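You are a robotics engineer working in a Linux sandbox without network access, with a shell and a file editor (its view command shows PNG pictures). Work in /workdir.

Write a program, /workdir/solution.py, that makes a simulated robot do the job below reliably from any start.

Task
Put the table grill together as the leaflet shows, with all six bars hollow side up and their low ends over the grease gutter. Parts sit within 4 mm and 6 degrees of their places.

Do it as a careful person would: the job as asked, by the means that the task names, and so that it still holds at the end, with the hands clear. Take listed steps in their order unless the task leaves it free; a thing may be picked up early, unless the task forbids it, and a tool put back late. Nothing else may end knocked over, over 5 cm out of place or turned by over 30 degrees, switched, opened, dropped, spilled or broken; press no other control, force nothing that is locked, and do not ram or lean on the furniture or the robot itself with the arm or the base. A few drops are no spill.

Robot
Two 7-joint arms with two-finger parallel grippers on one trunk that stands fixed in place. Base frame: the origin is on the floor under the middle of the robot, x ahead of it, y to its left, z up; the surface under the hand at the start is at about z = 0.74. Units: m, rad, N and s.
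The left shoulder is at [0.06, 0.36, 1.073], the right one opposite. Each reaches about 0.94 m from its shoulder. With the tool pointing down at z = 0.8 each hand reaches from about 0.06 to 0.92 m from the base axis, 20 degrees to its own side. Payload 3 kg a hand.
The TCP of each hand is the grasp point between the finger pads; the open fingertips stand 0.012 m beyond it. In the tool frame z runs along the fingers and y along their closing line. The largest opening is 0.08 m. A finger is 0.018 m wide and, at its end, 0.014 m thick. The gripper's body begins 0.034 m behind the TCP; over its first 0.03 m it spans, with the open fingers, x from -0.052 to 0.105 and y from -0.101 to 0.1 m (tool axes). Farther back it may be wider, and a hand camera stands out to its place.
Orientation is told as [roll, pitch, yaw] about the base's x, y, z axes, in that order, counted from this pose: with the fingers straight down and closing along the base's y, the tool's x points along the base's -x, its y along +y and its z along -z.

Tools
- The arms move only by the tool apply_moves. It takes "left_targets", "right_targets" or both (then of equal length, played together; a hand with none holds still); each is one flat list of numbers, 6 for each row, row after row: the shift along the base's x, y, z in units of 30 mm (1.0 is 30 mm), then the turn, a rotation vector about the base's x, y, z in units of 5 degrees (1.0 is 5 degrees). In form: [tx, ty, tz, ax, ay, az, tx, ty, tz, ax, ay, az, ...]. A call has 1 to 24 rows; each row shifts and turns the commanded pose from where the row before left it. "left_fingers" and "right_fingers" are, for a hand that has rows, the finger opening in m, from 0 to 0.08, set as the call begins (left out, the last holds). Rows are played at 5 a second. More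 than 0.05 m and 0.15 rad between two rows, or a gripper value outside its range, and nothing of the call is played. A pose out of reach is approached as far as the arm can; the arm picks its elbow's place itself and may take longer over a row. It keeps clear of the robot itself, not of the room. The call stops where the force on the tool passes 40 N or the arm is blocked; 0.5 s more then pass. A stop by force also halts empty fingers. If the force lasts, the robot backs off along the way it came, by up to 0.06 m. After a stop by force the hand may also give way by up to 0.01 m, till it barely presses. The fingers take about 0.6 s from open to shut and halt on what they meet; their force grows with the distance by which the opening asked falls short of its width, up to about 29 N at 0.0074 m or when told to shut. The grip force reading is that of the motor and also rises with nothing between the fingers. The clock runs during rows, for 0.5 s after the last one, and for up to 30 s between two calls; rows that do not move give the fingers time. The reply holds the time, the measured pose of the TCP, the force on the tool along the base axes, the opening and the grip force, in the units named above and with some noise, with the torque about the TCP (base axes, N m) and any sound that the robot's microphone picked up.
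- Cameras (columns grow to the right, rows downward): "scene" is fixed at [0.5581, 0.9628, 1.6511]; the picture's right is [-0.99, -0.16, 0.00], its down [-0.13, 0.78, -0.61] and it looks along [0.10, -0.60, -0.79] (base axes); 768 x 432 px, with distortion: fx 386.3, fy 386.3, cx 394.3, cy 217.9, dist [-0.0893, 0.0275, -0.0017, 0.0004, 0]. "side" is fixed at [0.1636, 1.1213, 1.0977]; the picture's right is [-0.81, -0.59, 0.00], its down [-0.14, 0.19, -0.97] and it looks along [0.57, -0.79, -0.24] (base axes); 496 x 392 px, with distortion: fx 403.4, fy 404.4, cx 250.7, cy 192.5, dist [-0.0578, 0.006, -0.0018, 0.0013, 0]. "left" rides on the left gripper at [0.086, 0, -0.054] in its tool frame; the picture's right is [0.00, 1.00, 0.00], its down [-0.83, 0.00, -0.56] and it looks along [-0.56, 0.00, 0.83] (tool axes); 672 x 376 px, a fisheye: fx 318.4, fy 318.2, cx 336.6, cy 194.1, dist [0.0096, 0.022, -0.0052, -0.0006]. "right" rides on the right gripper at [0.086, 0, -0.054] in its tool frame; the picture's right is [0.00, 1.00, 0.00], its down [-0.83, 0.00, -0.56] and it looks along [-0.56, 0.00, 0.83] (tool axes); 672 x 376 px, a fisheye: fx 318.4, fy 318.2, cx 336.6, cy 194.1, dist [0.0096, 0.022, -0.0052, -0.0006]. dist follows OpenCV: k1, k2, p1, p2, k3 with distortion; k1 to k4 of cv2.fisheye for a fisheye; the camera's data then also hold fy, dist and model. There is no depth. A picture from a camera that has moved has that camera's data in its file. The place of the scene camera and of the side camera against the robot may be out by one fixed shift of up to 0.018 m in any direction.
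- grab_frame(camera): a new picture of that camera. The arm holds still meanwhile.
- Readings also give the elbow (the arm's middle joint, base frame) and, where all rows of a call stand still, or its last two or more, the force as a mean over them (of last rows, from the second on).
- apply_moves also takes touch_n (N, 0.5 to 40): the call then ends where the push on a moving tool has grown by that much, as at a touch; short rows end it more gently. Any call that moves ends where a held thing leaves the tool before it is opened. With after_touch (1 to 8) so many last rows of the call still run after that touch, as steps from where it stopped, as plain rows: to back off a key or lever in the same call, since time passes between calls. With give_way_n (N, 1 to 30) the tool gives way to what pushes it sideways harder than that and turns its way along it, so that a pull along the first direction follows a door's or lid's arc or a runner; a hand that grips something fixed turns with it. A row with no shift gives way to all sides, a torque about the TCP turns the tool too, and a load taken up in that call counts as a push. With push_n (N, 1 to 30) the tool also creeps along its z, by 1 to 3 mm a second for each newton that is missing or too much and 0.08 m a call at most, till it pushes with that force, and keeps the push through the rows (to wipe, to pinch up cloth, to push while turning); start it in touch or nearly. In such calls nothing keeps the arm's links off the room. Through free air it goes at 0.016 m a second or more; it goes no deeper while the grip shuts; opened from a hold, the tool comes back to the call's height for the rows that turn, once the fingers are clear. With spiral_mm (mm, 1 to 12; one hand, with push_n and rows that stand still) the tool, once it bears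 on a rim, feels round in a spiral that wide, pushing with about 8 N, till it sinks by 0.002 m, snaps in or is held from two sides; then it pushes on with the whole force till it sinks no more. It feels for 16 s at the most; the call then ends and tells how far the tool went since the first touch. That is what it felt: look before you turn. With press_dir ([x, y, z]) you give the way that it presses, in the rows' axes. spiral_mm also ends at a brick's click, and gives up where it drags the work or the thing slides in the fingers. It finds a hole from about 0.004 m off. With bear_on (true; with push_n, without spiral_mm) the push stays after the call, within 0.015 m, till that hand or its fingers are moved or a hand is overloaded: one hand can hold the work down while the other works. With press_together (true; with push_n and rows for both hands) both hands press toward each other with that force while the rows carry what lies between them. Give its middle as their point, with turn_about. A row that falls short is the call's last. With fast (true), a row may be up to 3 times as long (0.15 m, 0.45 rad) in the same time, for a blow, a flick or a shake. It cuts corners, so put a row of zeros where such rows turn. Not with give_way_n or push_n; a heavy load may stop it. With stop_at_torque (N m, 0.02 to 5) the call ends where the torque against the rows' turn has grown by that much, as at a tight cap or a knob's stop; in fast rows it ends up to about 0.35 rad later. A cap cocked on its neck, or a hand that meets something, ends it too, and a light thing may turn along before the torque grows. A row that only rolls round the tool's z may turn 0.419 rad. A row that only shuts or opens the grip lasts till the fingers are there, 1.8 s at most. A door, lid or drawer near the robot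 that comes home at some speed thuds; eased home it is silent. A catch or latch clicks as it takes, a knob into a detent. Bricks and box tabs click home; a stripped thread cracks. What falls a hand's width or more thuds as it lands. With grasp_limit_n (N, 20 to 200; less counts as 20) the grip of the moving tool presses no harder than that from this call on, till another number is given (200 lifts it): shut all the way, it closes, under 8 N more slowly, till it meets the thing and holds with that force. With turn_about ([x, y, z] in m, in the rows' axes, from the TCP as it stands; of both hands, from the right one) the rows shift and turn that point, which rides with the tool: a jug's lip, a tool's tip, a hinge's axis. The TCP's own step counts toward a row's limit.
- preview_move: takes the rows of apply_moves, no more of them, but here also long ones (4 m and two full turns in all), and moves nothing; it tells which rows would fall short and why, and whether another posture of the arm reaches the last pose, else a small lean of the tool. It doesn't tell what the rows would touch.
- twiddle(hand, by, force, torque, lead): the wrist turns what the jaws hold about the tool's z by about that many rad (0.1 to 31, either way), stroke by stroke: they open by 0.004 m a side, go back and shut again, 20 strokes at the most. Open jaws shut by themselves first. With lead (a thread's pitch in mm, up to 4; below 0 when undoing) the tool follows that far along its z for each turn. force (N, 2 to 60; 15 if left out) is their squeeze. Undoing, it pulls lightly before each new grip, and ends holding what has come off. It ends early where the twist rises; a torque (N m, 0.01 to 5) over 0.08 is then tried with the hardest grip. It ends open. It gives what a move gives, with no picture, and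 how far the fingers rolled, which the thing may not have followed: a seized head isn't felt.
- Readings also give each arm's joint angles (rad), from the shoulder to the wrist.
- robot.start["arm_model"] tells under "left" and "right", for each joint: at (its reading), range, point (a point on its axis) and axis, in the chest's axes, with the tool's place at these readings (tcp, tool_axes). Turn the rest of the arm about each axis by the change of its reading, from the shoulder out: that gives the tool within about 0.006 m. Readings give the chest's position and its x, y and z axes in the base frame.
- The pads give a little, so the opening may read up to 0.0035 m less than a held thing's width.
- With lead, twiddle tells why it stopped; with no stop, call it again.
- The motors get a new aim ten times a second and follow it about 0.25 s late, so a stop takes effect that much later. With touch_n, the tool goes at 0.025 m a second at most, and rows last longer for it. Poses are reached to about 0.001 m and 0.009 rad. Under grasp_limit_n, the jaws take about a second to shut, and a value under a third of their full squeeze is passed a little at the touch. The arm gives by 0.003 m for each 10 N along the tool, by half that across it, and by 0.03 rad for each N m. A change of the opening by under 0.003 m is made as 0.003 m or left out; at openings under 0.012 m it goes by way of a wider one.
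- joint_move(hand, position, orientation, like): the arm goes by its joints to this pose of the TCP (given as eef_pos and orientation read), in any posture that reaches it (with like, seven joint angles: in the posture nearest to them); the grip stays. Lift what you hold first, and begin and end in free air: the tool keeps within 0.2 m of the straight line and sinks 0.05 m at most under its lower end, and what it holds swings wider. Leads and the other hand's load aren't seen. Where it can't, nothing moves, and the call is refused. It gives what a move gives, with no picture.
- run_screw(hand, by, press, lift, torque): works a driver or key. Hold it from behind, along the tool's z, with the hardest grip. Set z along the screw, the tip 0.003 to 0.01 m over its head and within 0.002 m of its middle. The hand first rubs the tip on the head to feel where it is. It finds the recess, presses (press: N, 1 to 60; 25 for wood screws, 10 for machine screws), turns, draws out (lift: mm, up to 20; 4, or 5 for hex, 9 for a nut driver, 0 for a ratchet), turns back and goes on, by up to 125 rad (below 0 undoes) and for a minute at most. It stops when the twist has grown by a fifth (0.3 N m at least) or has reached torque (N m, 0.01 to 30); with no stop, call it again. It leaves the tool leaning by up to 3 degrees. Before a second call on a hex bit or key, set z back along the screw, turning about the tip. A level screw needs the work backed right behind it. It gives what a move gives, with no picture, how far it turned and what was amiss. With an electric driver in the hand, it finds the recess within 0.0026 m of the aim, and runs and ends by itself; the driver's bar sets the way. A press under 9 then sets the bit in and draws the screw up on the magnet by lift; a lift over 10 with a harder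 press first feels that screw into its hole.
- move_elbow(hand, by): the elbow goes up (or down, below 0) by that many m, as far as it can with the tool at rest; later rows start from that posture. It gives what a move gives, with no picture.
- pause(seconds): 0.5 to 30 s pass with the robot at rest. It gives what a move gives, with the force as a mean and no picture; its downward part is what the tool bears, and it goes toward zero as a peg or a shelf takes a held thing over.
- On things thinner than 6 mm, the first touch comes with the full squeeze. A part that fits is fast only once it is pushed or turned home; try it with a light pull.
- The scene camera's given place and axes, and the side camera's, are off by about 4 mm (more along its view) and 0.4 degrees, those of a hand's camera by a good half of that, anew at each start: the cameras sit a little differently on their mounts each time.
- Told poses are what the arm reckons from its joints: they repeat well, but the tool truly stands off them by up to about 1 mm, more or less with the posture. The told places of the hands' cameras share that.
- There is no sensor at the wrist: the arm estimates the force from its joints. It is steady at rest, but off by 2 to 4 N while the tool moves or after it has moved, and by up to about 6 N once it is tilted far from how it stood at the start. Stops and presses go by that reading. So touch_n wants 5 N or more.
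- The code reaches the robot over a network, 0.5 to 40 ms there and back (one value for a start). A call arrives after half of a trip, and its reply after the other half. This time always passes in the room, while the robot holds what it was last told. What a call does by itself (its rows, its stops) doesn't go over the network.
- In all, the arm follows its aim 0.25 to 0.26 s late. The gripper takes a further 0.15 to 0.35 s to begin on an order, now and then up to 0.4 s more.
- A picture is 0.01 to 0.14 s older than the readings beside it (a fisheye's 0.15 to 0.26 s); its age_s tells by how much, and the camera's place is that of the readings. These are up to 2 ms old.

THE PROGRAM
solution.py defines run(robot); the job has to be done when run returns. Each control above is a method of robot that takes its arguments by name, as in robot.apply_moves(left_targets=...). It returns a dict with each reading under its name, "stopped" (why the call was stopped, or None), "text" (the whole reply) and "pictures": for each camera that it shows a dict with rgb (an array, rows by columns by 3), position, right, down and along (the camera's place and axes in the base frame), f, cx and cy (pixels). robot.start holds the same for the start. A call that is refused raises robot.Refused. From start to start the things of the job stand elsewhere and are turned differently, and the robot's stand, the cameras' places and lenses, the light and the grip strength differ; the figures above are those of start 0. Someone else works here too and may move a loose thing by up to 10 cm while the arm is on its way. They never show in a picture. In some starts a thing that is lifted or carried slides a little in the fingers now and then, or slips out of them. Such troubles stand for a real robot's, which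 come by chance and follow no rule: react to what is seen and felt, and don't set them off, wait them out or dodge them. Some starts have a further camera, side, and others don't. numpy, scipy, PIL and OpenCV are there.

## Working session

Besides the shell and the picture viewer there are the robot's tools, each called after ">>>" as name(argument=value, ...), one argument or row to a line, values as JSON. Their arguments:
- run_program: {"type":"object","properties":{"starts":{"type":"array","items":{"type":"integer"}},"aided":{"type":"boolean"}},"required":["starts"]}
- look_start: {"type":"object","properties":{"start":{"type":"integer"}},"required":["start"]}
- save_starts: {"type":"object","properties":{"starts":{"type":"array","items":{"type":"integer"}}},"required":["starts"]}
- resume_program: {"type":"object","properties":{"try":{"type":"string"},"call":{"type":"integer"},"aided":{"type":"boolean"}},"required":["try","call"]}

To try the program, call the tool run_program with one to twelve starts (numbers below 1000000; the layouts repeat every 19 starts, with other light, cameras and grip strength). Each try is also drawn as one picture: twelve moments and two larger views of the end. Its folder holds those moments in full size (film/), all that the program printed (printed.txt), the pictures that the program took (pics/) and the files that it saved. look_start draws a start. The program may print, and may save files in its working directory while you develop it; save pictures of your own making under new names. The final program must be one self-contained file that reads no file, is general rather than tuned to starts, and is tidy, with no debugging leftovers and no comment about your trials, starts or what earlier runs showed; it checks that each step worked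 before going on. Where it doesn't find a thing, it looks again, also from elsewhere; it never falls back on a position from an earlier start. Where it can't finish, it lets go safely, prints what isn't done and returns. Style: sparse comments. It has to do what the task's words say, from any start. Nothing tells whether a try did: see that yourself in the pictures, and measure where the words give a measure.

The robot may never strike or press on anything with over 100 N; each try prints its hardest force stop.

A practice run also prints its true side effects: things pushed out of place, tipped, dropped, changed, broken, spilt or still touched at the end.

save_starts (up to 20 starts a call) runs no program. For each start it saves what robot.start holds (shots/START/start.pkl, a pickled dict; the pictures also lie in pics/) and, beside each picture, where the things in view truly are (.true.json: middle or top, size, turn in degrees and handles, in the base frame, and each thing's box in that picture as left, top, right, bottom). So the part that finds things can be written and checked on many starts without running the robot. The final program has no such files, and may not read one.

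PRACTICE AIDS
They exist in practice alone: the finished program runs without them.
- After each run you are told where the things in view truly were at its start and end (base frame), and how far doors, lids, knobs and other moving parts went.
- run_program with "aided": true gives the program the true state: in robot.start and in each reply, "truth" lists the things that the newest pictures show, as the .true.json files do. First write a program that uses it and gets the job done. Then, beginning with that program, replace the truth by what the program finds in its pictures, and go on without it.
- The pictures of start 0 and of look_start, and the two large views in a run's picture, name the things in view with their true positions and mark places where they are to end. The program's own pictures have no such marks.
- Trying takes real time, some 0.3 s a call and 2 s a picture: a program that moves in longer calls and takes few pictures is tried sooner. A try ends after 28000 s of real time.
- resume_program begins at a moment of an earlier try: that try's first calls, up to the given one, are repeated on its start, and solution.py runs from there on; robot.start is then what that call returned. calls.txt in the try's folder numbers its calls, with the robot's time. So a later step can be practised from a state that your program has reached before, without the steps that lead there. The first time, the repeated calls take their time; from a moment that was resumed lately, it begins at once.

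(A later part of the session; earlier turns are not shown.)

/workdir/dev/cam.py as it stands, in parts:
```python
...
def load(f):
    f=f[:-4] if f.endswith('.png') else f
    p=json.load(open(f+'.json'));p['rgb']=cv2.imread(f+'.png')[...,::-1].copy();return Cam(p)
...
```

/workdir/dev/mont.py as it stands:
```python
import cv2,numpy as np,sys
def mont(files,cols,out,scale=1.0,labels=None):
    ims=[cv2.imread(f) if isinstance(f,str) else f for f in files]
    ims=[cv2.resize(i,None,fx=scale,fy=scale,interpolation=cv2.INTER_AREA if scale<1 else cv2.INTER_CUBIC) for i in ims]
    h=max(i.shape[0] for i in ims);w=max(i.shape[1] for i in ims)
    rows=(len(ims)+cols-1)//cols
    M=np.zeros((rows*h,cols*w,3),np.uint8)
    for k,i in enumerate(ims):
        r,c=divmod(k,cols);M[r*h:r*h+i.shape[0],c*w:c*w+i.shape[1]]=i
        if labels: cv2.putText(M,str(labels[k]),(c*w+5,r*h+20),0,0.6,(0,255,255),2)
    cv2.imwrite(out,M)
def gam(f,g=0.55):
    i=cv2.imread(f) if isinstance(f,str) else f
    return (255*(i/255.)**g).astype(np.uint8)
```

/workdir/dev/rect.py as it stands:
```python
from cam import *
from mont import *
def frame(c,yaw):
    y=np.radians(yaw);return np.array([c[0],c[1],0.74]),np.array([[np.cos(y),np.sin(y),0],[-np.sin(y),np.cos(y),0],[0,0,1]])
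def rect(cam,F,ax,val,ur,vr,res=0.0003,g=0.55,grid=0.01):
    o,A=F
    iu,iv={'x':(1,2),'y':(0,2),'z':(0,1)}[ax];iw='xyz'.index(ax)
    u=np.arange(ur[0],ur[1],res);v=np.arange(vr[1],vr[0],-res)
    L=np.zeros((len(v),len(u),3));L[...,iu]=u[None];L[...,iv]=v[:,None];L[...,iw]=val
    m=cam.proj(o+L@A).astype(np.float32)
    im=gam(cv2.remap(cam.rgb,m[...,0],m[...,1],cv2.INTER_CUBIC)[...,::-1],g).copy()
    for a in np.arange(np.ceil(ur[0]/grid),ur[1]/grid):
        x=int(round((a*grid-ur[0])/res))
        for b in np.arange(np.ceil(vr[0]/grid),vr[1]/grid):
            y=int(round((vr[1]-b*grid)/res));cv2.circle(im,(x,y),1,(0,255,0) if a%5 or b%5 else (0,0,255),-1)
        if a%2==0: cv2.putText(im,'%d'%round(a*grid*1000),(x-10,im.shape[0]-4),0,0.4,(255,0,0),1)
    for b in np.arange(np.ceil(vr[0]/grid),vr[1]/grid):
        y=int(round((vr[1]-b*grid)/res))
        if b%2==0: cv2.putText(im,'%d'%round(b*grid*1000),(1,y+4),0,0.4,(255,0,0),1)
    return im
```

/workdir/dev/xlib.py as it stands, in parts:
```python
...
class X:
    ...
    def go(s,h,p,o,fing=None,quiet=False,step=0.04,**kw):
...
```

View /workdir/dev/m1.png

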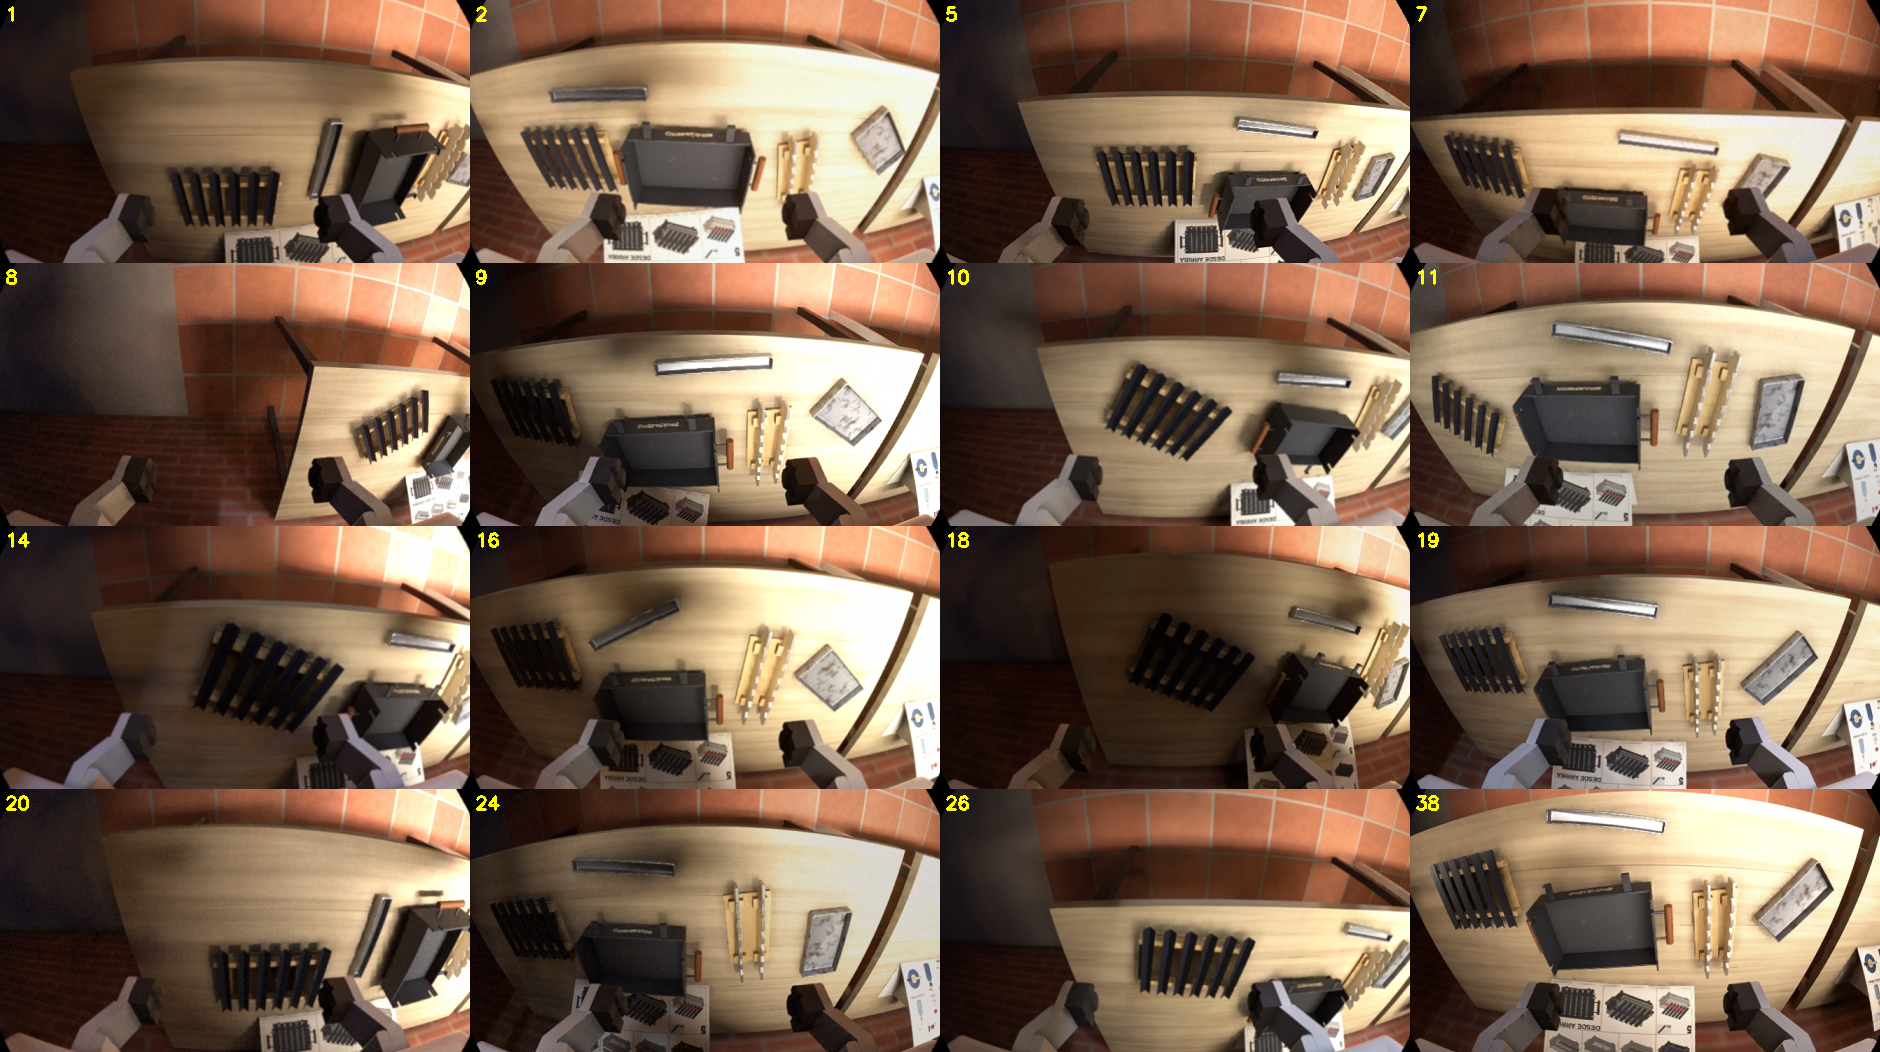

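```bash
cd /workdir/dev; python3 -c "
from rect import *
d='../runs/003_start4/pics/'
L=lambda n:load(d+n)
F=frame([0.779,0.533],-1)
a=rect(L('042_left'),F,'y',0.003,(-0.14,0.14),(-0.005,0.065),0.00018,0.9)
F2=frame([0.778,0.483],-1)
b=rect(L('024_left'),F2,'y',-0.003,(-0.14,0.14),(-0.005,0.065),0.00018,0.9)
c=rect(L('037_left'),F,'z',0.052,(-0.14,0.14),(-0.075,0.025),0.00018,0.9)
F3=frame([0.7235,-0.1045],-68)
e=rect(L('068_right'),F3,'y',-0.095,(-0.14,0.14),(-0.005,0.05),0.00018,0.5)
cv2.imwrite('m1.png',np.vstack([a,b,c,e]))
"
```

```text
(no output)
```

View /workdir/dev/m1.png

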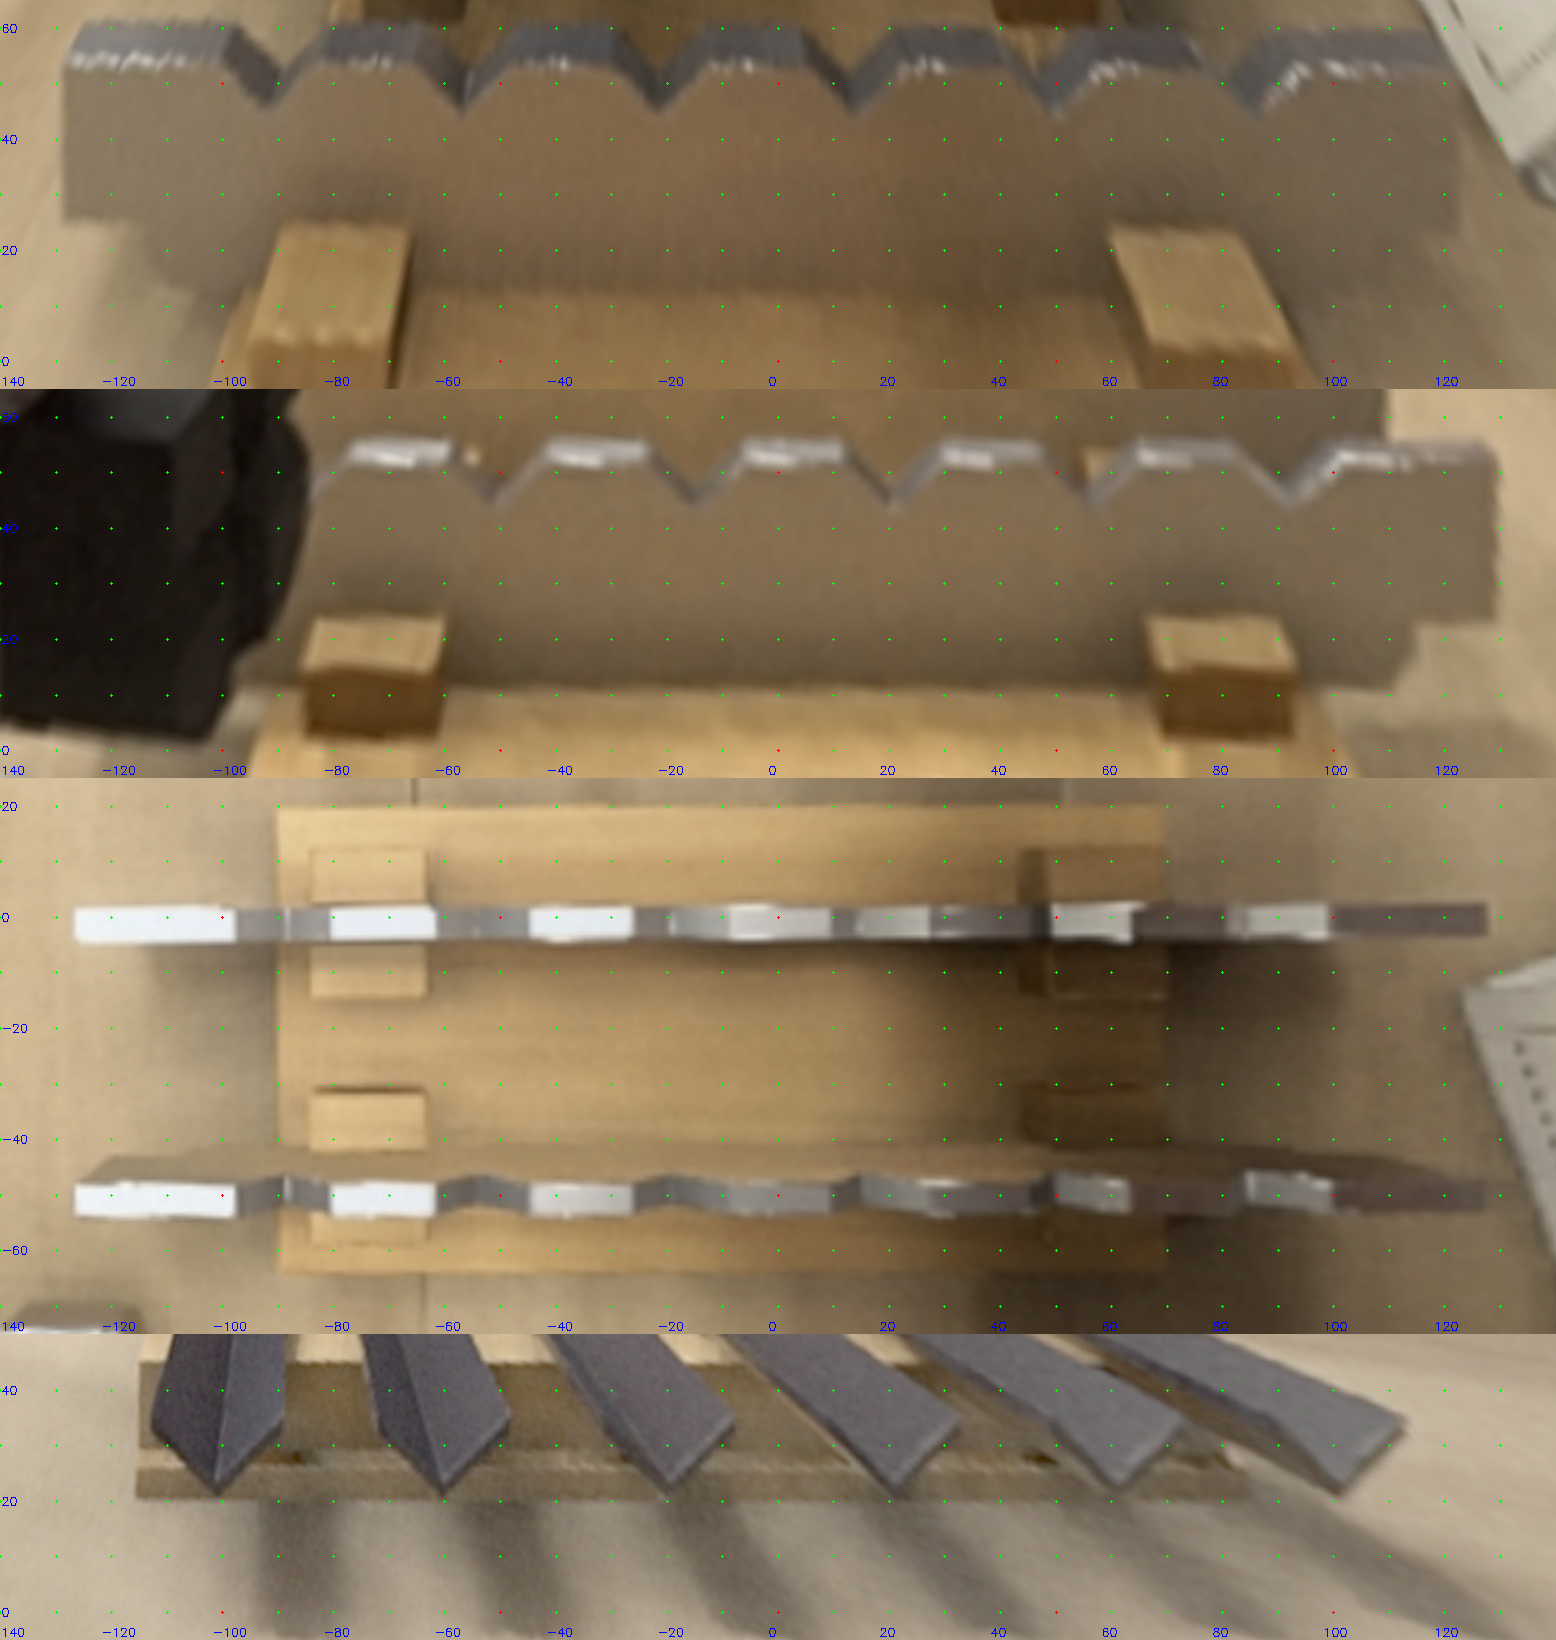

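```bash
cd /workdir/dev; ls ../runs/003_start4/film; python3 -c "
import cv2
i=cv2.imread('../runs/003_start4/film.png');print(i.shape)
cv2.imwrite('m1.png',i[int(i.shape[0]*0.55):])
"
```

```text
00_0s.png
01_5s.png
02_10s.png
03_16s.png
04_22s.png
05_29s.png
06_41s.png
07_47s.png
08_52s.png
09_59s.png
10_65s.png
11_68s.png
(1000, 1280, 3)
```

View /workdir/dev/m1.png

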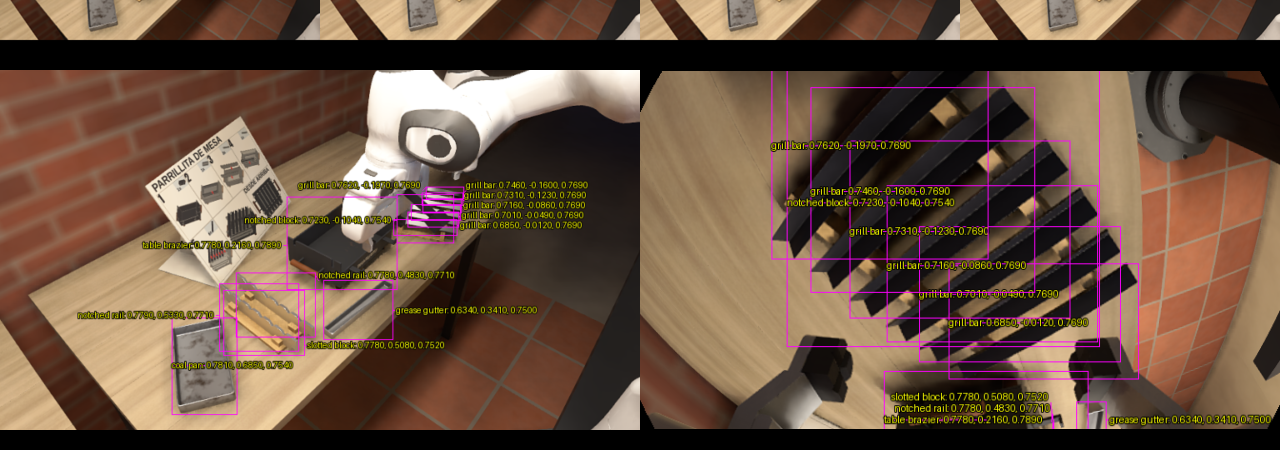

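```bash
cd /workdir && cat >> dev/xlib.py <<'E'
    def things(s,n):
        T=s.r.get('truth') or getattr(s,'truth',None) or s.robot.start['truth']
        return [t for t in T if t['name']==n]
    def show(s,n):
        r=s.robot.grab_frame(camera='scene');s.truth=r['truth']
        print('   ',n,[(t['centre'],t['yaw'],t['tilt']) for t in r['truth'] if t['name']==n])
def Rz(a): return Rot.from_euler('z',a,degrees=True).as_matrix()
E
cat dev/xlib.py > solution.py; cat >> solution.py <<'E'
def run(robot):
    x=X(robot);h='left'
    t=x.things('table brazier')[0];Y=t['yaw'];A=Rz(Y);b=np.array(t['centre'][:2]+[0.74])+A@[0,0.0185,0]
    g=b+A@[0,-0.081,0.050]
    x.go(h,g+[0,0,0.1],[0,0,Y],0.03,True)
    x.go(h,g,[0,0,Y],None,True)
    x.go(h,g,[0,0,Y],0.0)
    x.go(h,g+[-0.08,0,0],[0,0,Y],step=0.01);x.show('table brazier')
    x.go(h,g+[-0.08,-0.03,0],[0,0,Y],step=0.005);x.show('table brazier')
    x.go(h,g+[-0.08,0.0,0],[0,0,Y],step=0.005);x.show('table brazier')
    x.go(h,g+[-0.08,0.0,0.01],[0,0,Y],step=0.005);x.show('table brazier')
    x.go(h,g+[-0.08,0.0,0.02],[0,0,Y],step=0.005);x.show('table brazier')
    r=robot.pause(seconds=1);print(r['left_contact_force'],r['left_wrist_torque'])
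    x.go(h,g+[-0.08,0.0,0],[0,0,Y],step=0.005)
    x.go(h,g+[-0.08,0.0,0],[0,0,Y],0.03,True)
    x.go(h,g+[-0.08,0.0,0.15],[0,0,Y],None,True)
E
```

```text
(no output)
```

>>> run_program(
  starts=[13],
  aided=true,
)

```text
start 13: the program ran to its end; ended at 21 s after 17 calls; force stops 6, the hardest at 79 N; side effects: none; picture: runs/005_start13/film.png
truly, at the start (base frame, m): table brazier middle [0.818, 0.103, 0.789], turned -87.0 degrees; coal pan middle [0.717, 0.582, 0.754], turned 70.0 degrees; grease gutter middle [0.569, 0.17, 0.75], turned -92.0 degrees; notched rail middle [0.781, 0.374, 0.771], turned 9.0 degrees; notched rail middle [0.789, 0.325, 0.771], turned 9.0 degrees; grill bar middle [0.62, -0.106, 0.769], turned -78.0 degrees; grill bar middle [0.628, -0.145, 0.769], turned -78.0 degrees; grill bar middle [0.636, -0.185, 0.769], turned -78.0 degrees; grill bar middle [0.644, -0.224, 0.769], turned -78.0 degrees; grill bar middle [0.652, -0.263, 0.769], turned -78.0 degrees; grill bar middle [0.66, -0.302, 0.769], turned -78.0 degrees; slotted block middle [0.785, 0.349, 0.752], turned -81.0 degrees; notched block middle [0.64, -0.204, 0.754], turned -78.0 degrees
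truly, at the end (base frame, m): table brazier middle [0.806, 0.034, 0.789], turned -76.0 degrees; coal pan middle [0.717, 0.582, 0.754], turned 70.0 degrees; grease gutter middle [0.569, 0.17, 0.75], turned -92.0 degrees; notched rail middle [0.781, 0.374, 0.771], turned 9.0 degrees; notched rail middle [0.789, 0.325, 0.771], turned 9.0 degrees; grill bar middle [0.62, -0.106, 0.769], turned -78.0 degrees; grill bar middle [0.628, -0.145, 0.769], turned -78.0 degrees; grill bar middle [0.636, -0.185, 0.769], turned -78.0 degrees; grill bar middle [0.644, -0.224, 0.769], turned -78.0 degrees; grill bar middle [0.652, -0.263, 0.769], turned -78.0 degrees; grill bar middle [0.66, -0.302, 0.769], turned -78.0 degrees; slotted block middle [0.785, 0.349, 0.752], turned -81.0 degrees; notched block middle [0.64, -0.204, 0.754], turned -78.0 degrees; leaflet middle [1.084, 0.054, 0.873], turned -87.0 degrees
left [0.7556 0.0997 0.79  ] -> [0.7605, 0.0989, 0.8192] [ -0.2  -0.4 -87.3] stopped in row 2 (left hand): the force on the tool passed its limit at 51 N (the readings are from after the stop); the commanded pose is now the measured one F [1.9, -1.5, 1.7] w 0.0218 5.6 
left [0.6756 0.0997 0.79  ] -> [0.6838, 0.0967, 0.8078] [  2.7  -1.  -86.9] None F [12.7, -4.2, 25.2] w 0.0239 8.3 
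    table brazier [([0.81, 0.033, 0.791], -77.0, 3)]
left [0.6756 0.0697 0.79  ] -> [0.6847, 0.0961, 0.8092] [  3.3  -0.3 -86.1] stopped in row 4 (left hand): the force on the tool passed its limit at 53 N (the readings are from after the stop); the commanded pose is now the measured one F [1.5, -0.2, 4.3] w 0.0221 9.5 
    table brazier [([0.81, 0.034, 0.789], -76.0, 0)]
left [0.6756 0.0997 0.79  ] -> [0.6839, 0.0966, 0.8093] [  2.1  -0.8 -87. ] None F [8.9, -2.4, 33.4] w 0.0231 11.4 
    table brazier [([0.809, 0.034, 0.789], -76.0, 0)]
left [0.6756 0.0997 0.8   ] -> [0.6825, 0.0972, 0.8101] [  2.3  -0.7 -87.1] stopped in row 3 (left hand): the force on the tool passed its limit at 46 N (the readings are from after the stop); the commanded pose is now the measured one F [1.0, -1.2, 0.1] w 0.0221 12.5 
    table brazier [([0.806, 0.034, 0.789], -76.0, 0)]
left [0.6756 0.0997 0.81  ] -> [0.6776, 0.0989, 0.8103] [ -0.3  -0.1 -87.1] None F [3.9, -1.8, 4.2] w 0.0231 14.8 
    table brazier [([0.806, 0.034, 0.789], -76.0, 0)]
[4.0, -1.8, 3.9] [0.06, -0.07, -0.31]
left [0.6756 0.0997 0.79  ] -> [0.6784, 0.0988, 0.8096] [  1.8  -0.6 -87. ] stopped in row 7 (left hand): the force on the tool passed its limit at 54 N (the readings are from after the stop); the commanded pose is now the measured one F [-2.3, 0.2, 5.3] w 0.0216 18.0
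```

```bash
cd /workdir/dev; cat ../runs/005_start13/calls.txt | head -5; python3 -c "
from mont import *
import glob
f=sorted(glob.glob('../runs/005_start13/film/*.png'))[:6]
ims=[gam(i,0.7) for i in f];print(ims[0].shape)
h,w=ims[0].shape[:2]
mont([i[int(h*.1):int(h*.7),int(w*.25):int(w*.75)] for i in ims],3,'m1.png',1.3,[i[-9:] for i in f])
"
```

```text
1 3.4 s apply_moves
2 4.7 s apply_moves
3 5.6 s apply_moves
4 8.3 s apply_moves
5 8.3 s grab_frame
(400, 640, 3)
```

View /workdir/dev/m1.png

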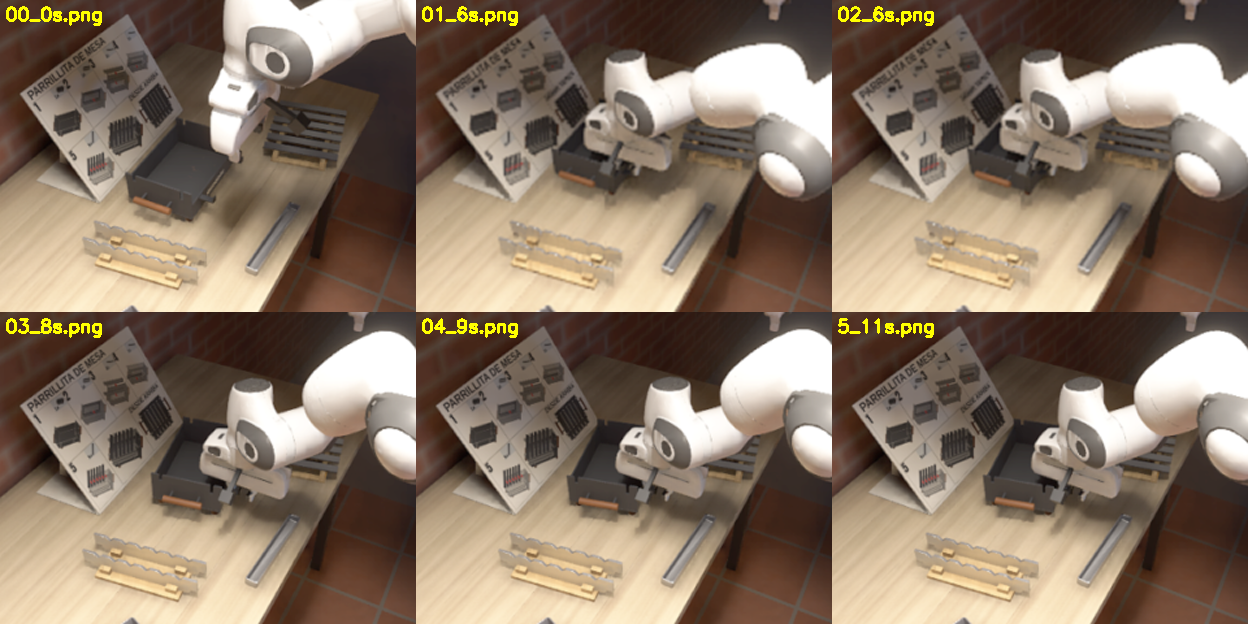

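```bash
cd /workdir && cat dev/xlib.py > solution.py; cat >> solution.py <<'E'
def run(robot):
    x=X(robot);h='left'
    for dz in (0.2,0.14,0.1,0.07,0.05,0.05):
        x.show('table brazier')
        t=[t for t in x.truth if t['name']=='table brazier'][0];Y=t['yaw'];A=Rz(Y);b=np.array(t['centre'][:2]+[0.74])+A@[0,0.0185,0]
        g=b+A@[0,-0.081,0.050]
        x.go(h,g+[0,0,dz],[0,0,Y],0.03,True)
    x.go(h,g,[0,0,Y],None,True,touch_n=8)
    x.go(h,g,[0,0,Y],0.0)
    x.go(h,g+[-0.08,0,0],[0,0,Y],step=0.01);x.show('table brazier')
    x.go(h,g+[-0.08,0.03,0],[0,0,Y],step=0.005);x.show('table brazier')
    x.go(h,g+[-0.08,0.03,0.0],[0,0,Y-10],step=0.005);x.show('table brazier')
    x.go(h,g+[-0.08,0.03,0.01],[0,0,Y-10],step=0.005);x.show('table brazier')
    r=robot.pause(seconds=1);print(r['left_contact_force'],r['left_wrist_torque'])
    x.go(h,g+[-0.08,0.03,0],[0,0,Y-10],step=0.005)
    x.go(h,g+[-0.08,0.03,0],[0,0,Y-10],0.03,True)
    x.go(h,g+[-0.08,0.03,0.15],[0,0,Y-10],None,True)
E
```

```text
(no output)
```

>>> run_program(
  starts=[13],
  aided=true,
)

```text
start 13: the program ran to its end; ended at 28 s after 26 calls; force stops 0; side effects: none; picture: runs/006_start13/film.png
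truly, at the start (base frame, m): table brazier middle [0.818, 0.103, 0.789], turned -87.0 degrees; coal pan middle [0.717, 0.582, 0.754], turned 70.0 degrees; grease gutter middle [0.569, 0.17, 0.75], turned -92.0 degrees; notched rail middle [0.781, 0.374, 0.771], turned 9.0 degrees; notched rail middle [0.789, 0.325, 0.771], turned 9.0 degrees; grill bar middle [0.62, -0.106, 0.769], turned -78.0 degrees; grill bar middle [0.628, -0.145, 0.769], turned -78.0 degrees; grill bar middle [0.636, -0.185, 0.769], turned -78.0 degrees; grill bar middle [0.644, -0.224, 0.769], turned -78.0 degrees; grill bar middle [0.652, -0.263, 0.769], turned -78.0 degrees; grill bar middle [0.66, -0.302, 0.769], turned -78.0 degrees; slotted block middle [0.785, 0.349, 0.752], turned -81.0 degrees; notched block middle [0.64, -0.204, 0.754], turned -78.0 degrees
truly, at the end (base frame, m): table brazier middle [0.739, 0.121, 0.789], turned -98.0 degrees; coal pan middle [0.717, 0.582, 0.754], turned 70.0 degrees; grease gutter middle [0.569, 0.17, 0.75], turned -92.0 degrees; notched rail middle [0.781, 0.374, 0.771], turned 9.0 degrees; notched rail middle [0.789, 0.325, 0.771], turned 9.0 degrees; grill bar middle [0.62, -0.106, 0.769], turned -78.0 degrees; grill bar middle [0.628, -0.145, 0.769], turned -78.0 degrees; grill bar middle [0.636, -0.185, 0.769], turned -78.0 degrees; grill bar middle [0.644, -0.224, 0.769], turned -78.0 degrees; grill bar middle [0.652, -0.263, 0.769], turned -78.0 degrees; grill bar middle [0.66, -0.302, 0.769], turned -78.0 degrees; slotted block middle [0.785, 0.349, 0.752], turned -81.0 degrees; notched block middle [0.64, -0.204, 0.754], turned -78.0 degrees; leaflet middle [1.084, 0.054, 0.873], turned -87.0 degrees
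    table brazier [([0.818, 0.103, 0.789], -87.0, 0)]
    table brazier [([0.818, 0.103, 0.789], -87.0, 0)]
    table brazier [([0.818, 0.103, 0.789], -87.0, 0)]
    table brazier [([0.818, 0.103, 0.789], -87.0, 0)]
    table brazier [([0.818, 0.103, 0.789], -87.0, 0)]
    table brazier [([0.818, 0.103, 0.789], -87.0, 0)]
left [0.7556 0.0997 0.79  ] -> [0.7545, 0.0989, 0.7904] [  0.    0.1 -87.3] None F [-3.4, 0.8, 1.3] w 0.0039 13.5 
left [0.6756 0.0997 0.79  ] -> [0.6763, 0.1019, 0.7874] [  0.    0.1 -86.8] None F [3.0, 1.1, -2.1] w 0.0039 16.0 
    table brazier [([0.74, 0.106, 0.789], -87.0, 0)]
left [0.6756 0.1297 0.79  ] -> [0.6738, 0.1253, 0.7881] [ -0.1   0.1 -88.2] None F [1.3, -5.4, -5.8] w 0.0042 18.1 
    table brazier [([0.737, 0.127, 0.789], -89.0, 0)]
left [0.6756 0.1297 0.79  ] -> [0.6767, 0.1346, 0.7892] [ -0.4   0.1 -94.6] None F [0.2, 2.0, -7.2] w 0.0039 19.5 
    table brazier [([0.74, 0.13, 0.79], -94.0, 0)]
left [0.6756 0.1297 0.8   ] -> [0.6754, 0.128, 0.7997] [ -1.1   0.1 -97.4] None F [-1.2, 1.1, -16.9] w 0.0049 21.0 
    table brazier [([0.738, 0.121, 0.796], -97.0, 4)]
[-1.2, 0.9, -16.9] [0.2, 0.79, 0.13]
left [0.6756 0.1297 0.79  ] -> [0.6758, 0.1294, 0.7909] [  0.5  -0.2 -97.8] None F [-1.4, -1.7, -14.8] w 0.0044 23.8
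```

```bash
mkdir -p /workdir/src && cd /workdir/src && cat > a_base.py <<'E'
import itertools

import cv2
import numpy as np
from scipy.ndimage import gaussian_filter1d
from scipy.spatial.transform import Rotation

MM = 0.001
DEG = np.pi / 180
TABLE_Z = 0.74
UP = np.array([0.0, 0.0, 1.0])
DOWNWARD = np.diag([-1.0, 1.0, -1.0, 1.0])


def shift(x=0.0, y=0.0, z=0.0):
    T = np.eye(4)
    T[:3, 3] = x, y, z
    return T


def turn(x=0.0, y=0.0, z=0.0):
    T = np.eye(4)
    T[:3, :3] = Rotation.from_rotvec([x, y, z]).as_matrix()
    return T


def from_vector(v):
    return shift(*v[:3]) @ turn(*v[3:])


def to_vector(T):
    return np.r_[T[:3, 3], Rotation.from_matrix(T[:3, :3]).as_rotvec()]


def inv(T):
    return np.linalg.inv(T)


def carry(T, points):
    return np.asarray(points) @ T[:3, :3].T + T[:3, 3]


def yaw_of(T):
    return np.arctan2(T[1, 0], T[0, 0])


def wrap(angle):
    return (angle + np.pi) % (2 * np.pi) - np.pi


def unit(v):
    return v / np.maximum(np.linalg.norm(v, axis=-1, keepdims=True), 1e-12)


E
cat > b_shapes.py <<'E'
class Shape:
    """Solid boxes and sampled convex edges of a thing, given in mm in its own frame."""

    def __init__(self, spacing=4.0):
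        self.spacing = spacing
        self.boxes = []
        self.lines = []

    def solid(self, lo, hi, frame=np.eye(4)):
        lo, hi = np.array(lo) * MM, np.array(hi) * MM
        self.boxes.append((frame @ shift(*(lo + hi) / 2), np.abs(hi - lo) / 2))

    def line(self, a, b, n1, n2):
        self.lines.append([np.array(v, float) for v in (a, b, n1, n2)])

    def prism(self, outline, axis, lo, hi):
        """Edges of an anticlockwise outline that is drawn out along an axis."""
        u, v, w = np.eye(3)[[i for i in range(3) if i != axis] + [axis]]
        corners = [a * u + b * v for a, b in outline]
        sides = [unit(b - a) for a, b in zip(corners, corners[1:] + corners[:1])]
        normals = [s @ v * u - s @ u * v for s in sides]
        for i, a in enumerate(corners):
            b = corners[(i + 1) % len(corners)]
            self.line(a + lo * w, b + lo * w, normals[i], -w)
            self.line(a + hi * w, b + hi * w, normals[i], w)
            if sides[i] @ normals[i - 1] < -0.5:
                self.line(a + lo * w, a + hi * w, normals[i - 1], normals[i])

    def block(self, lo, hi):
        lo, hi = np.minimum(lo, hi), np.maximum(lo, hi)
        self.solid(lo, hi)
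        self.prism([(lo[0], lo[1]), (hi[0], lo[1]), (hi[0], hi[1]), (lo[0], hi[1])], 2, lo[2], hi[2])

    def finish(self):
        self.frames = np.array([inv(frame) for frame, _ in self.boxes])
        self.halves = np.array([half for _, half in self.boxes])
        signs = np.array(list(itertools.product((-1, 1), repeat=3)))
        self.corners = np.vstack([carry(frame, signs * half) for frame, half in self.boxes])
        rows = []
        for k, (a, b, n1, n2) in enumerate(self.lines):
            length = np.linalg.norm(b - a)
            count = int(np.clip(length / self.spacing, 2, 24)) if length > 4.5 else 0
            for s in np.linspace(2.2, length - 2.2, count):
                rows.append(np.r_[(a + (b - a) * s / length) * MM, (b - a) / length, n1, n2, k])
        rows = np.array(rows).reshape(-1, 13)
        p, n1, n2 = rows[:, :3], rows[:, 6:9], rows[:, 9:12]
        buried = np.zeros(len(rows), bool)
        for probe in (n1 + n2, n1 - 0.3 * n2, n2 - 0.3 * n1):
            buried |= self.contains(p + 0.4 * MM * probe)
        rows = rows[~buried]
        self.points, self.tangents, self.n1, self.n2 = (rows[:, i:i + 3] for i in (0, 3, 6, 9))
        self.line_of = rows[:, 12].astype(int)
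        return self

    def in_boxes(self, points):
        return np.einsum("bij,nj->bni", self.frames[:, :3, :3], points) + self.frames[:, None, :3, 3]

    def contains(self, points, margin=0.0):
        return (np.abs(self.in_boxes(points)) < self.halves[:, None] + margin).all(2).any(0)

    def cuts(self, eye, points, near=0.0, far=1.0, margin=0.0):
        """Which rays from the eye meet the shape between these fractions of the way to the points."""
        start = self.in_boxes(eye[None])
        ray = self.in_boxes(points) - start
        ray[np.abs(ray) < 1e-12] = 1e-12
        half = self.halves[:, None] + margin
        a, b = (-half - start) / ray, (half - start) / ray
        return (np.maximum(np.minimum(a, b).max(2), near) < np.minimum(np.maximum(a, b).min(2), far)).any(0)


E
cd ../dev && python3 - <<'E'
import json,glob,numpy as np,sys
sys.path.insert(0,'../src')
from cam import *
# constancy of told mount
import pickle
for s in range(0,6):
    st=pickle.load(open(f'../shots/{s}/start.pkl','rb'))
    for h in ('left','right'):
        p=st['pictures'][h];print(s,h,np.round((p['position']-st[h+'_eef_pos'])*1000,1),p['right'],p['along'],p['f'],p['cx'],p['cy'],p['age_s'])
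E
```

```text
0 left [-84.5   0.7  54.7] [1.6e-03 1.0e+00 5.0e-04] [ 5.637e-01 -4.000e-04 -8.259e-01] 318.4 336.6 194.1 0.22
0 right [-85.   -0.3  54. ] [1.5e-03 1.0e+00 3.0e-04] [ 5.638e-01 -7.000e-04 -8.259e-01] 318.4 336.6 194.1 0.233
1 left [-85.2  -1.   55.2] [2.0e-04 1.0e+00 1.4e-03] [ 0.562   0.001  -0.8271] 318.4 336.6 194.1 0.188
1 right [-86.   -0.6  53.9] [-8.e-04  1.e+00 -1.e-04] [ 5.626e-01  4.000e-04 -8.267e-01] 318.4 336.6 194.1 0.234
2 left [-86.1   1.5  55.1] [-4.0e-04  1.0e+00  1.6e-03] [ 0.5608  0.0017 -0.828 ] 318.4 336.6 194.1 0.223
2 right [-85.3   0.9  54.1] [-8.0e-04  1.0e+00  1.6e-03] [ 0.562   0.0017 -0.8271] 318.4 336.6 194.1 0.221
3 left [-84.9   1.3  55.2] [-4.0e-04  1.0e+00 -1.7e-03] [ 0.5601 -0.0011 -0.8284] 318.4 336.6 194.1 0.201
3 right [-84.6   0.1  54. ] [-4.e-04  1.e+00 -1.e-04] [ 5.612e-01  2.000e-04 -8.277e-01] 318.4 336.6 194.1 0.19
4 left [-86.4   1.1  54.8] [6.e-04 1.e+00 0.e+00] [ 5.614e-01 -3.000e-04 -8.275e-01] 318.4 336.6 194.1 0.239
4 right [-85.4   0.8  54. ] [ 2.e-04  1.e+00 -4.e-04] [ 5.617e-01 -4.000e-04 -8.274e-01] 318.4 336.6 194.1 0.203
5 left [-86.6   1.1  54.8] [-1.7e-03  1.0e+00 -2.0e-04] [ 5.640e-01  8.000e-04 -8.258e-01] 318.4 336.6 194.1 0.196
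5 right [-85.4   1.   54.4] [-8.e-04  1.e+00 -0.e+00] [ 5.617e-01  5.000e-04 -8.274e-01] 318.4 336.6 194.1 0.234
```

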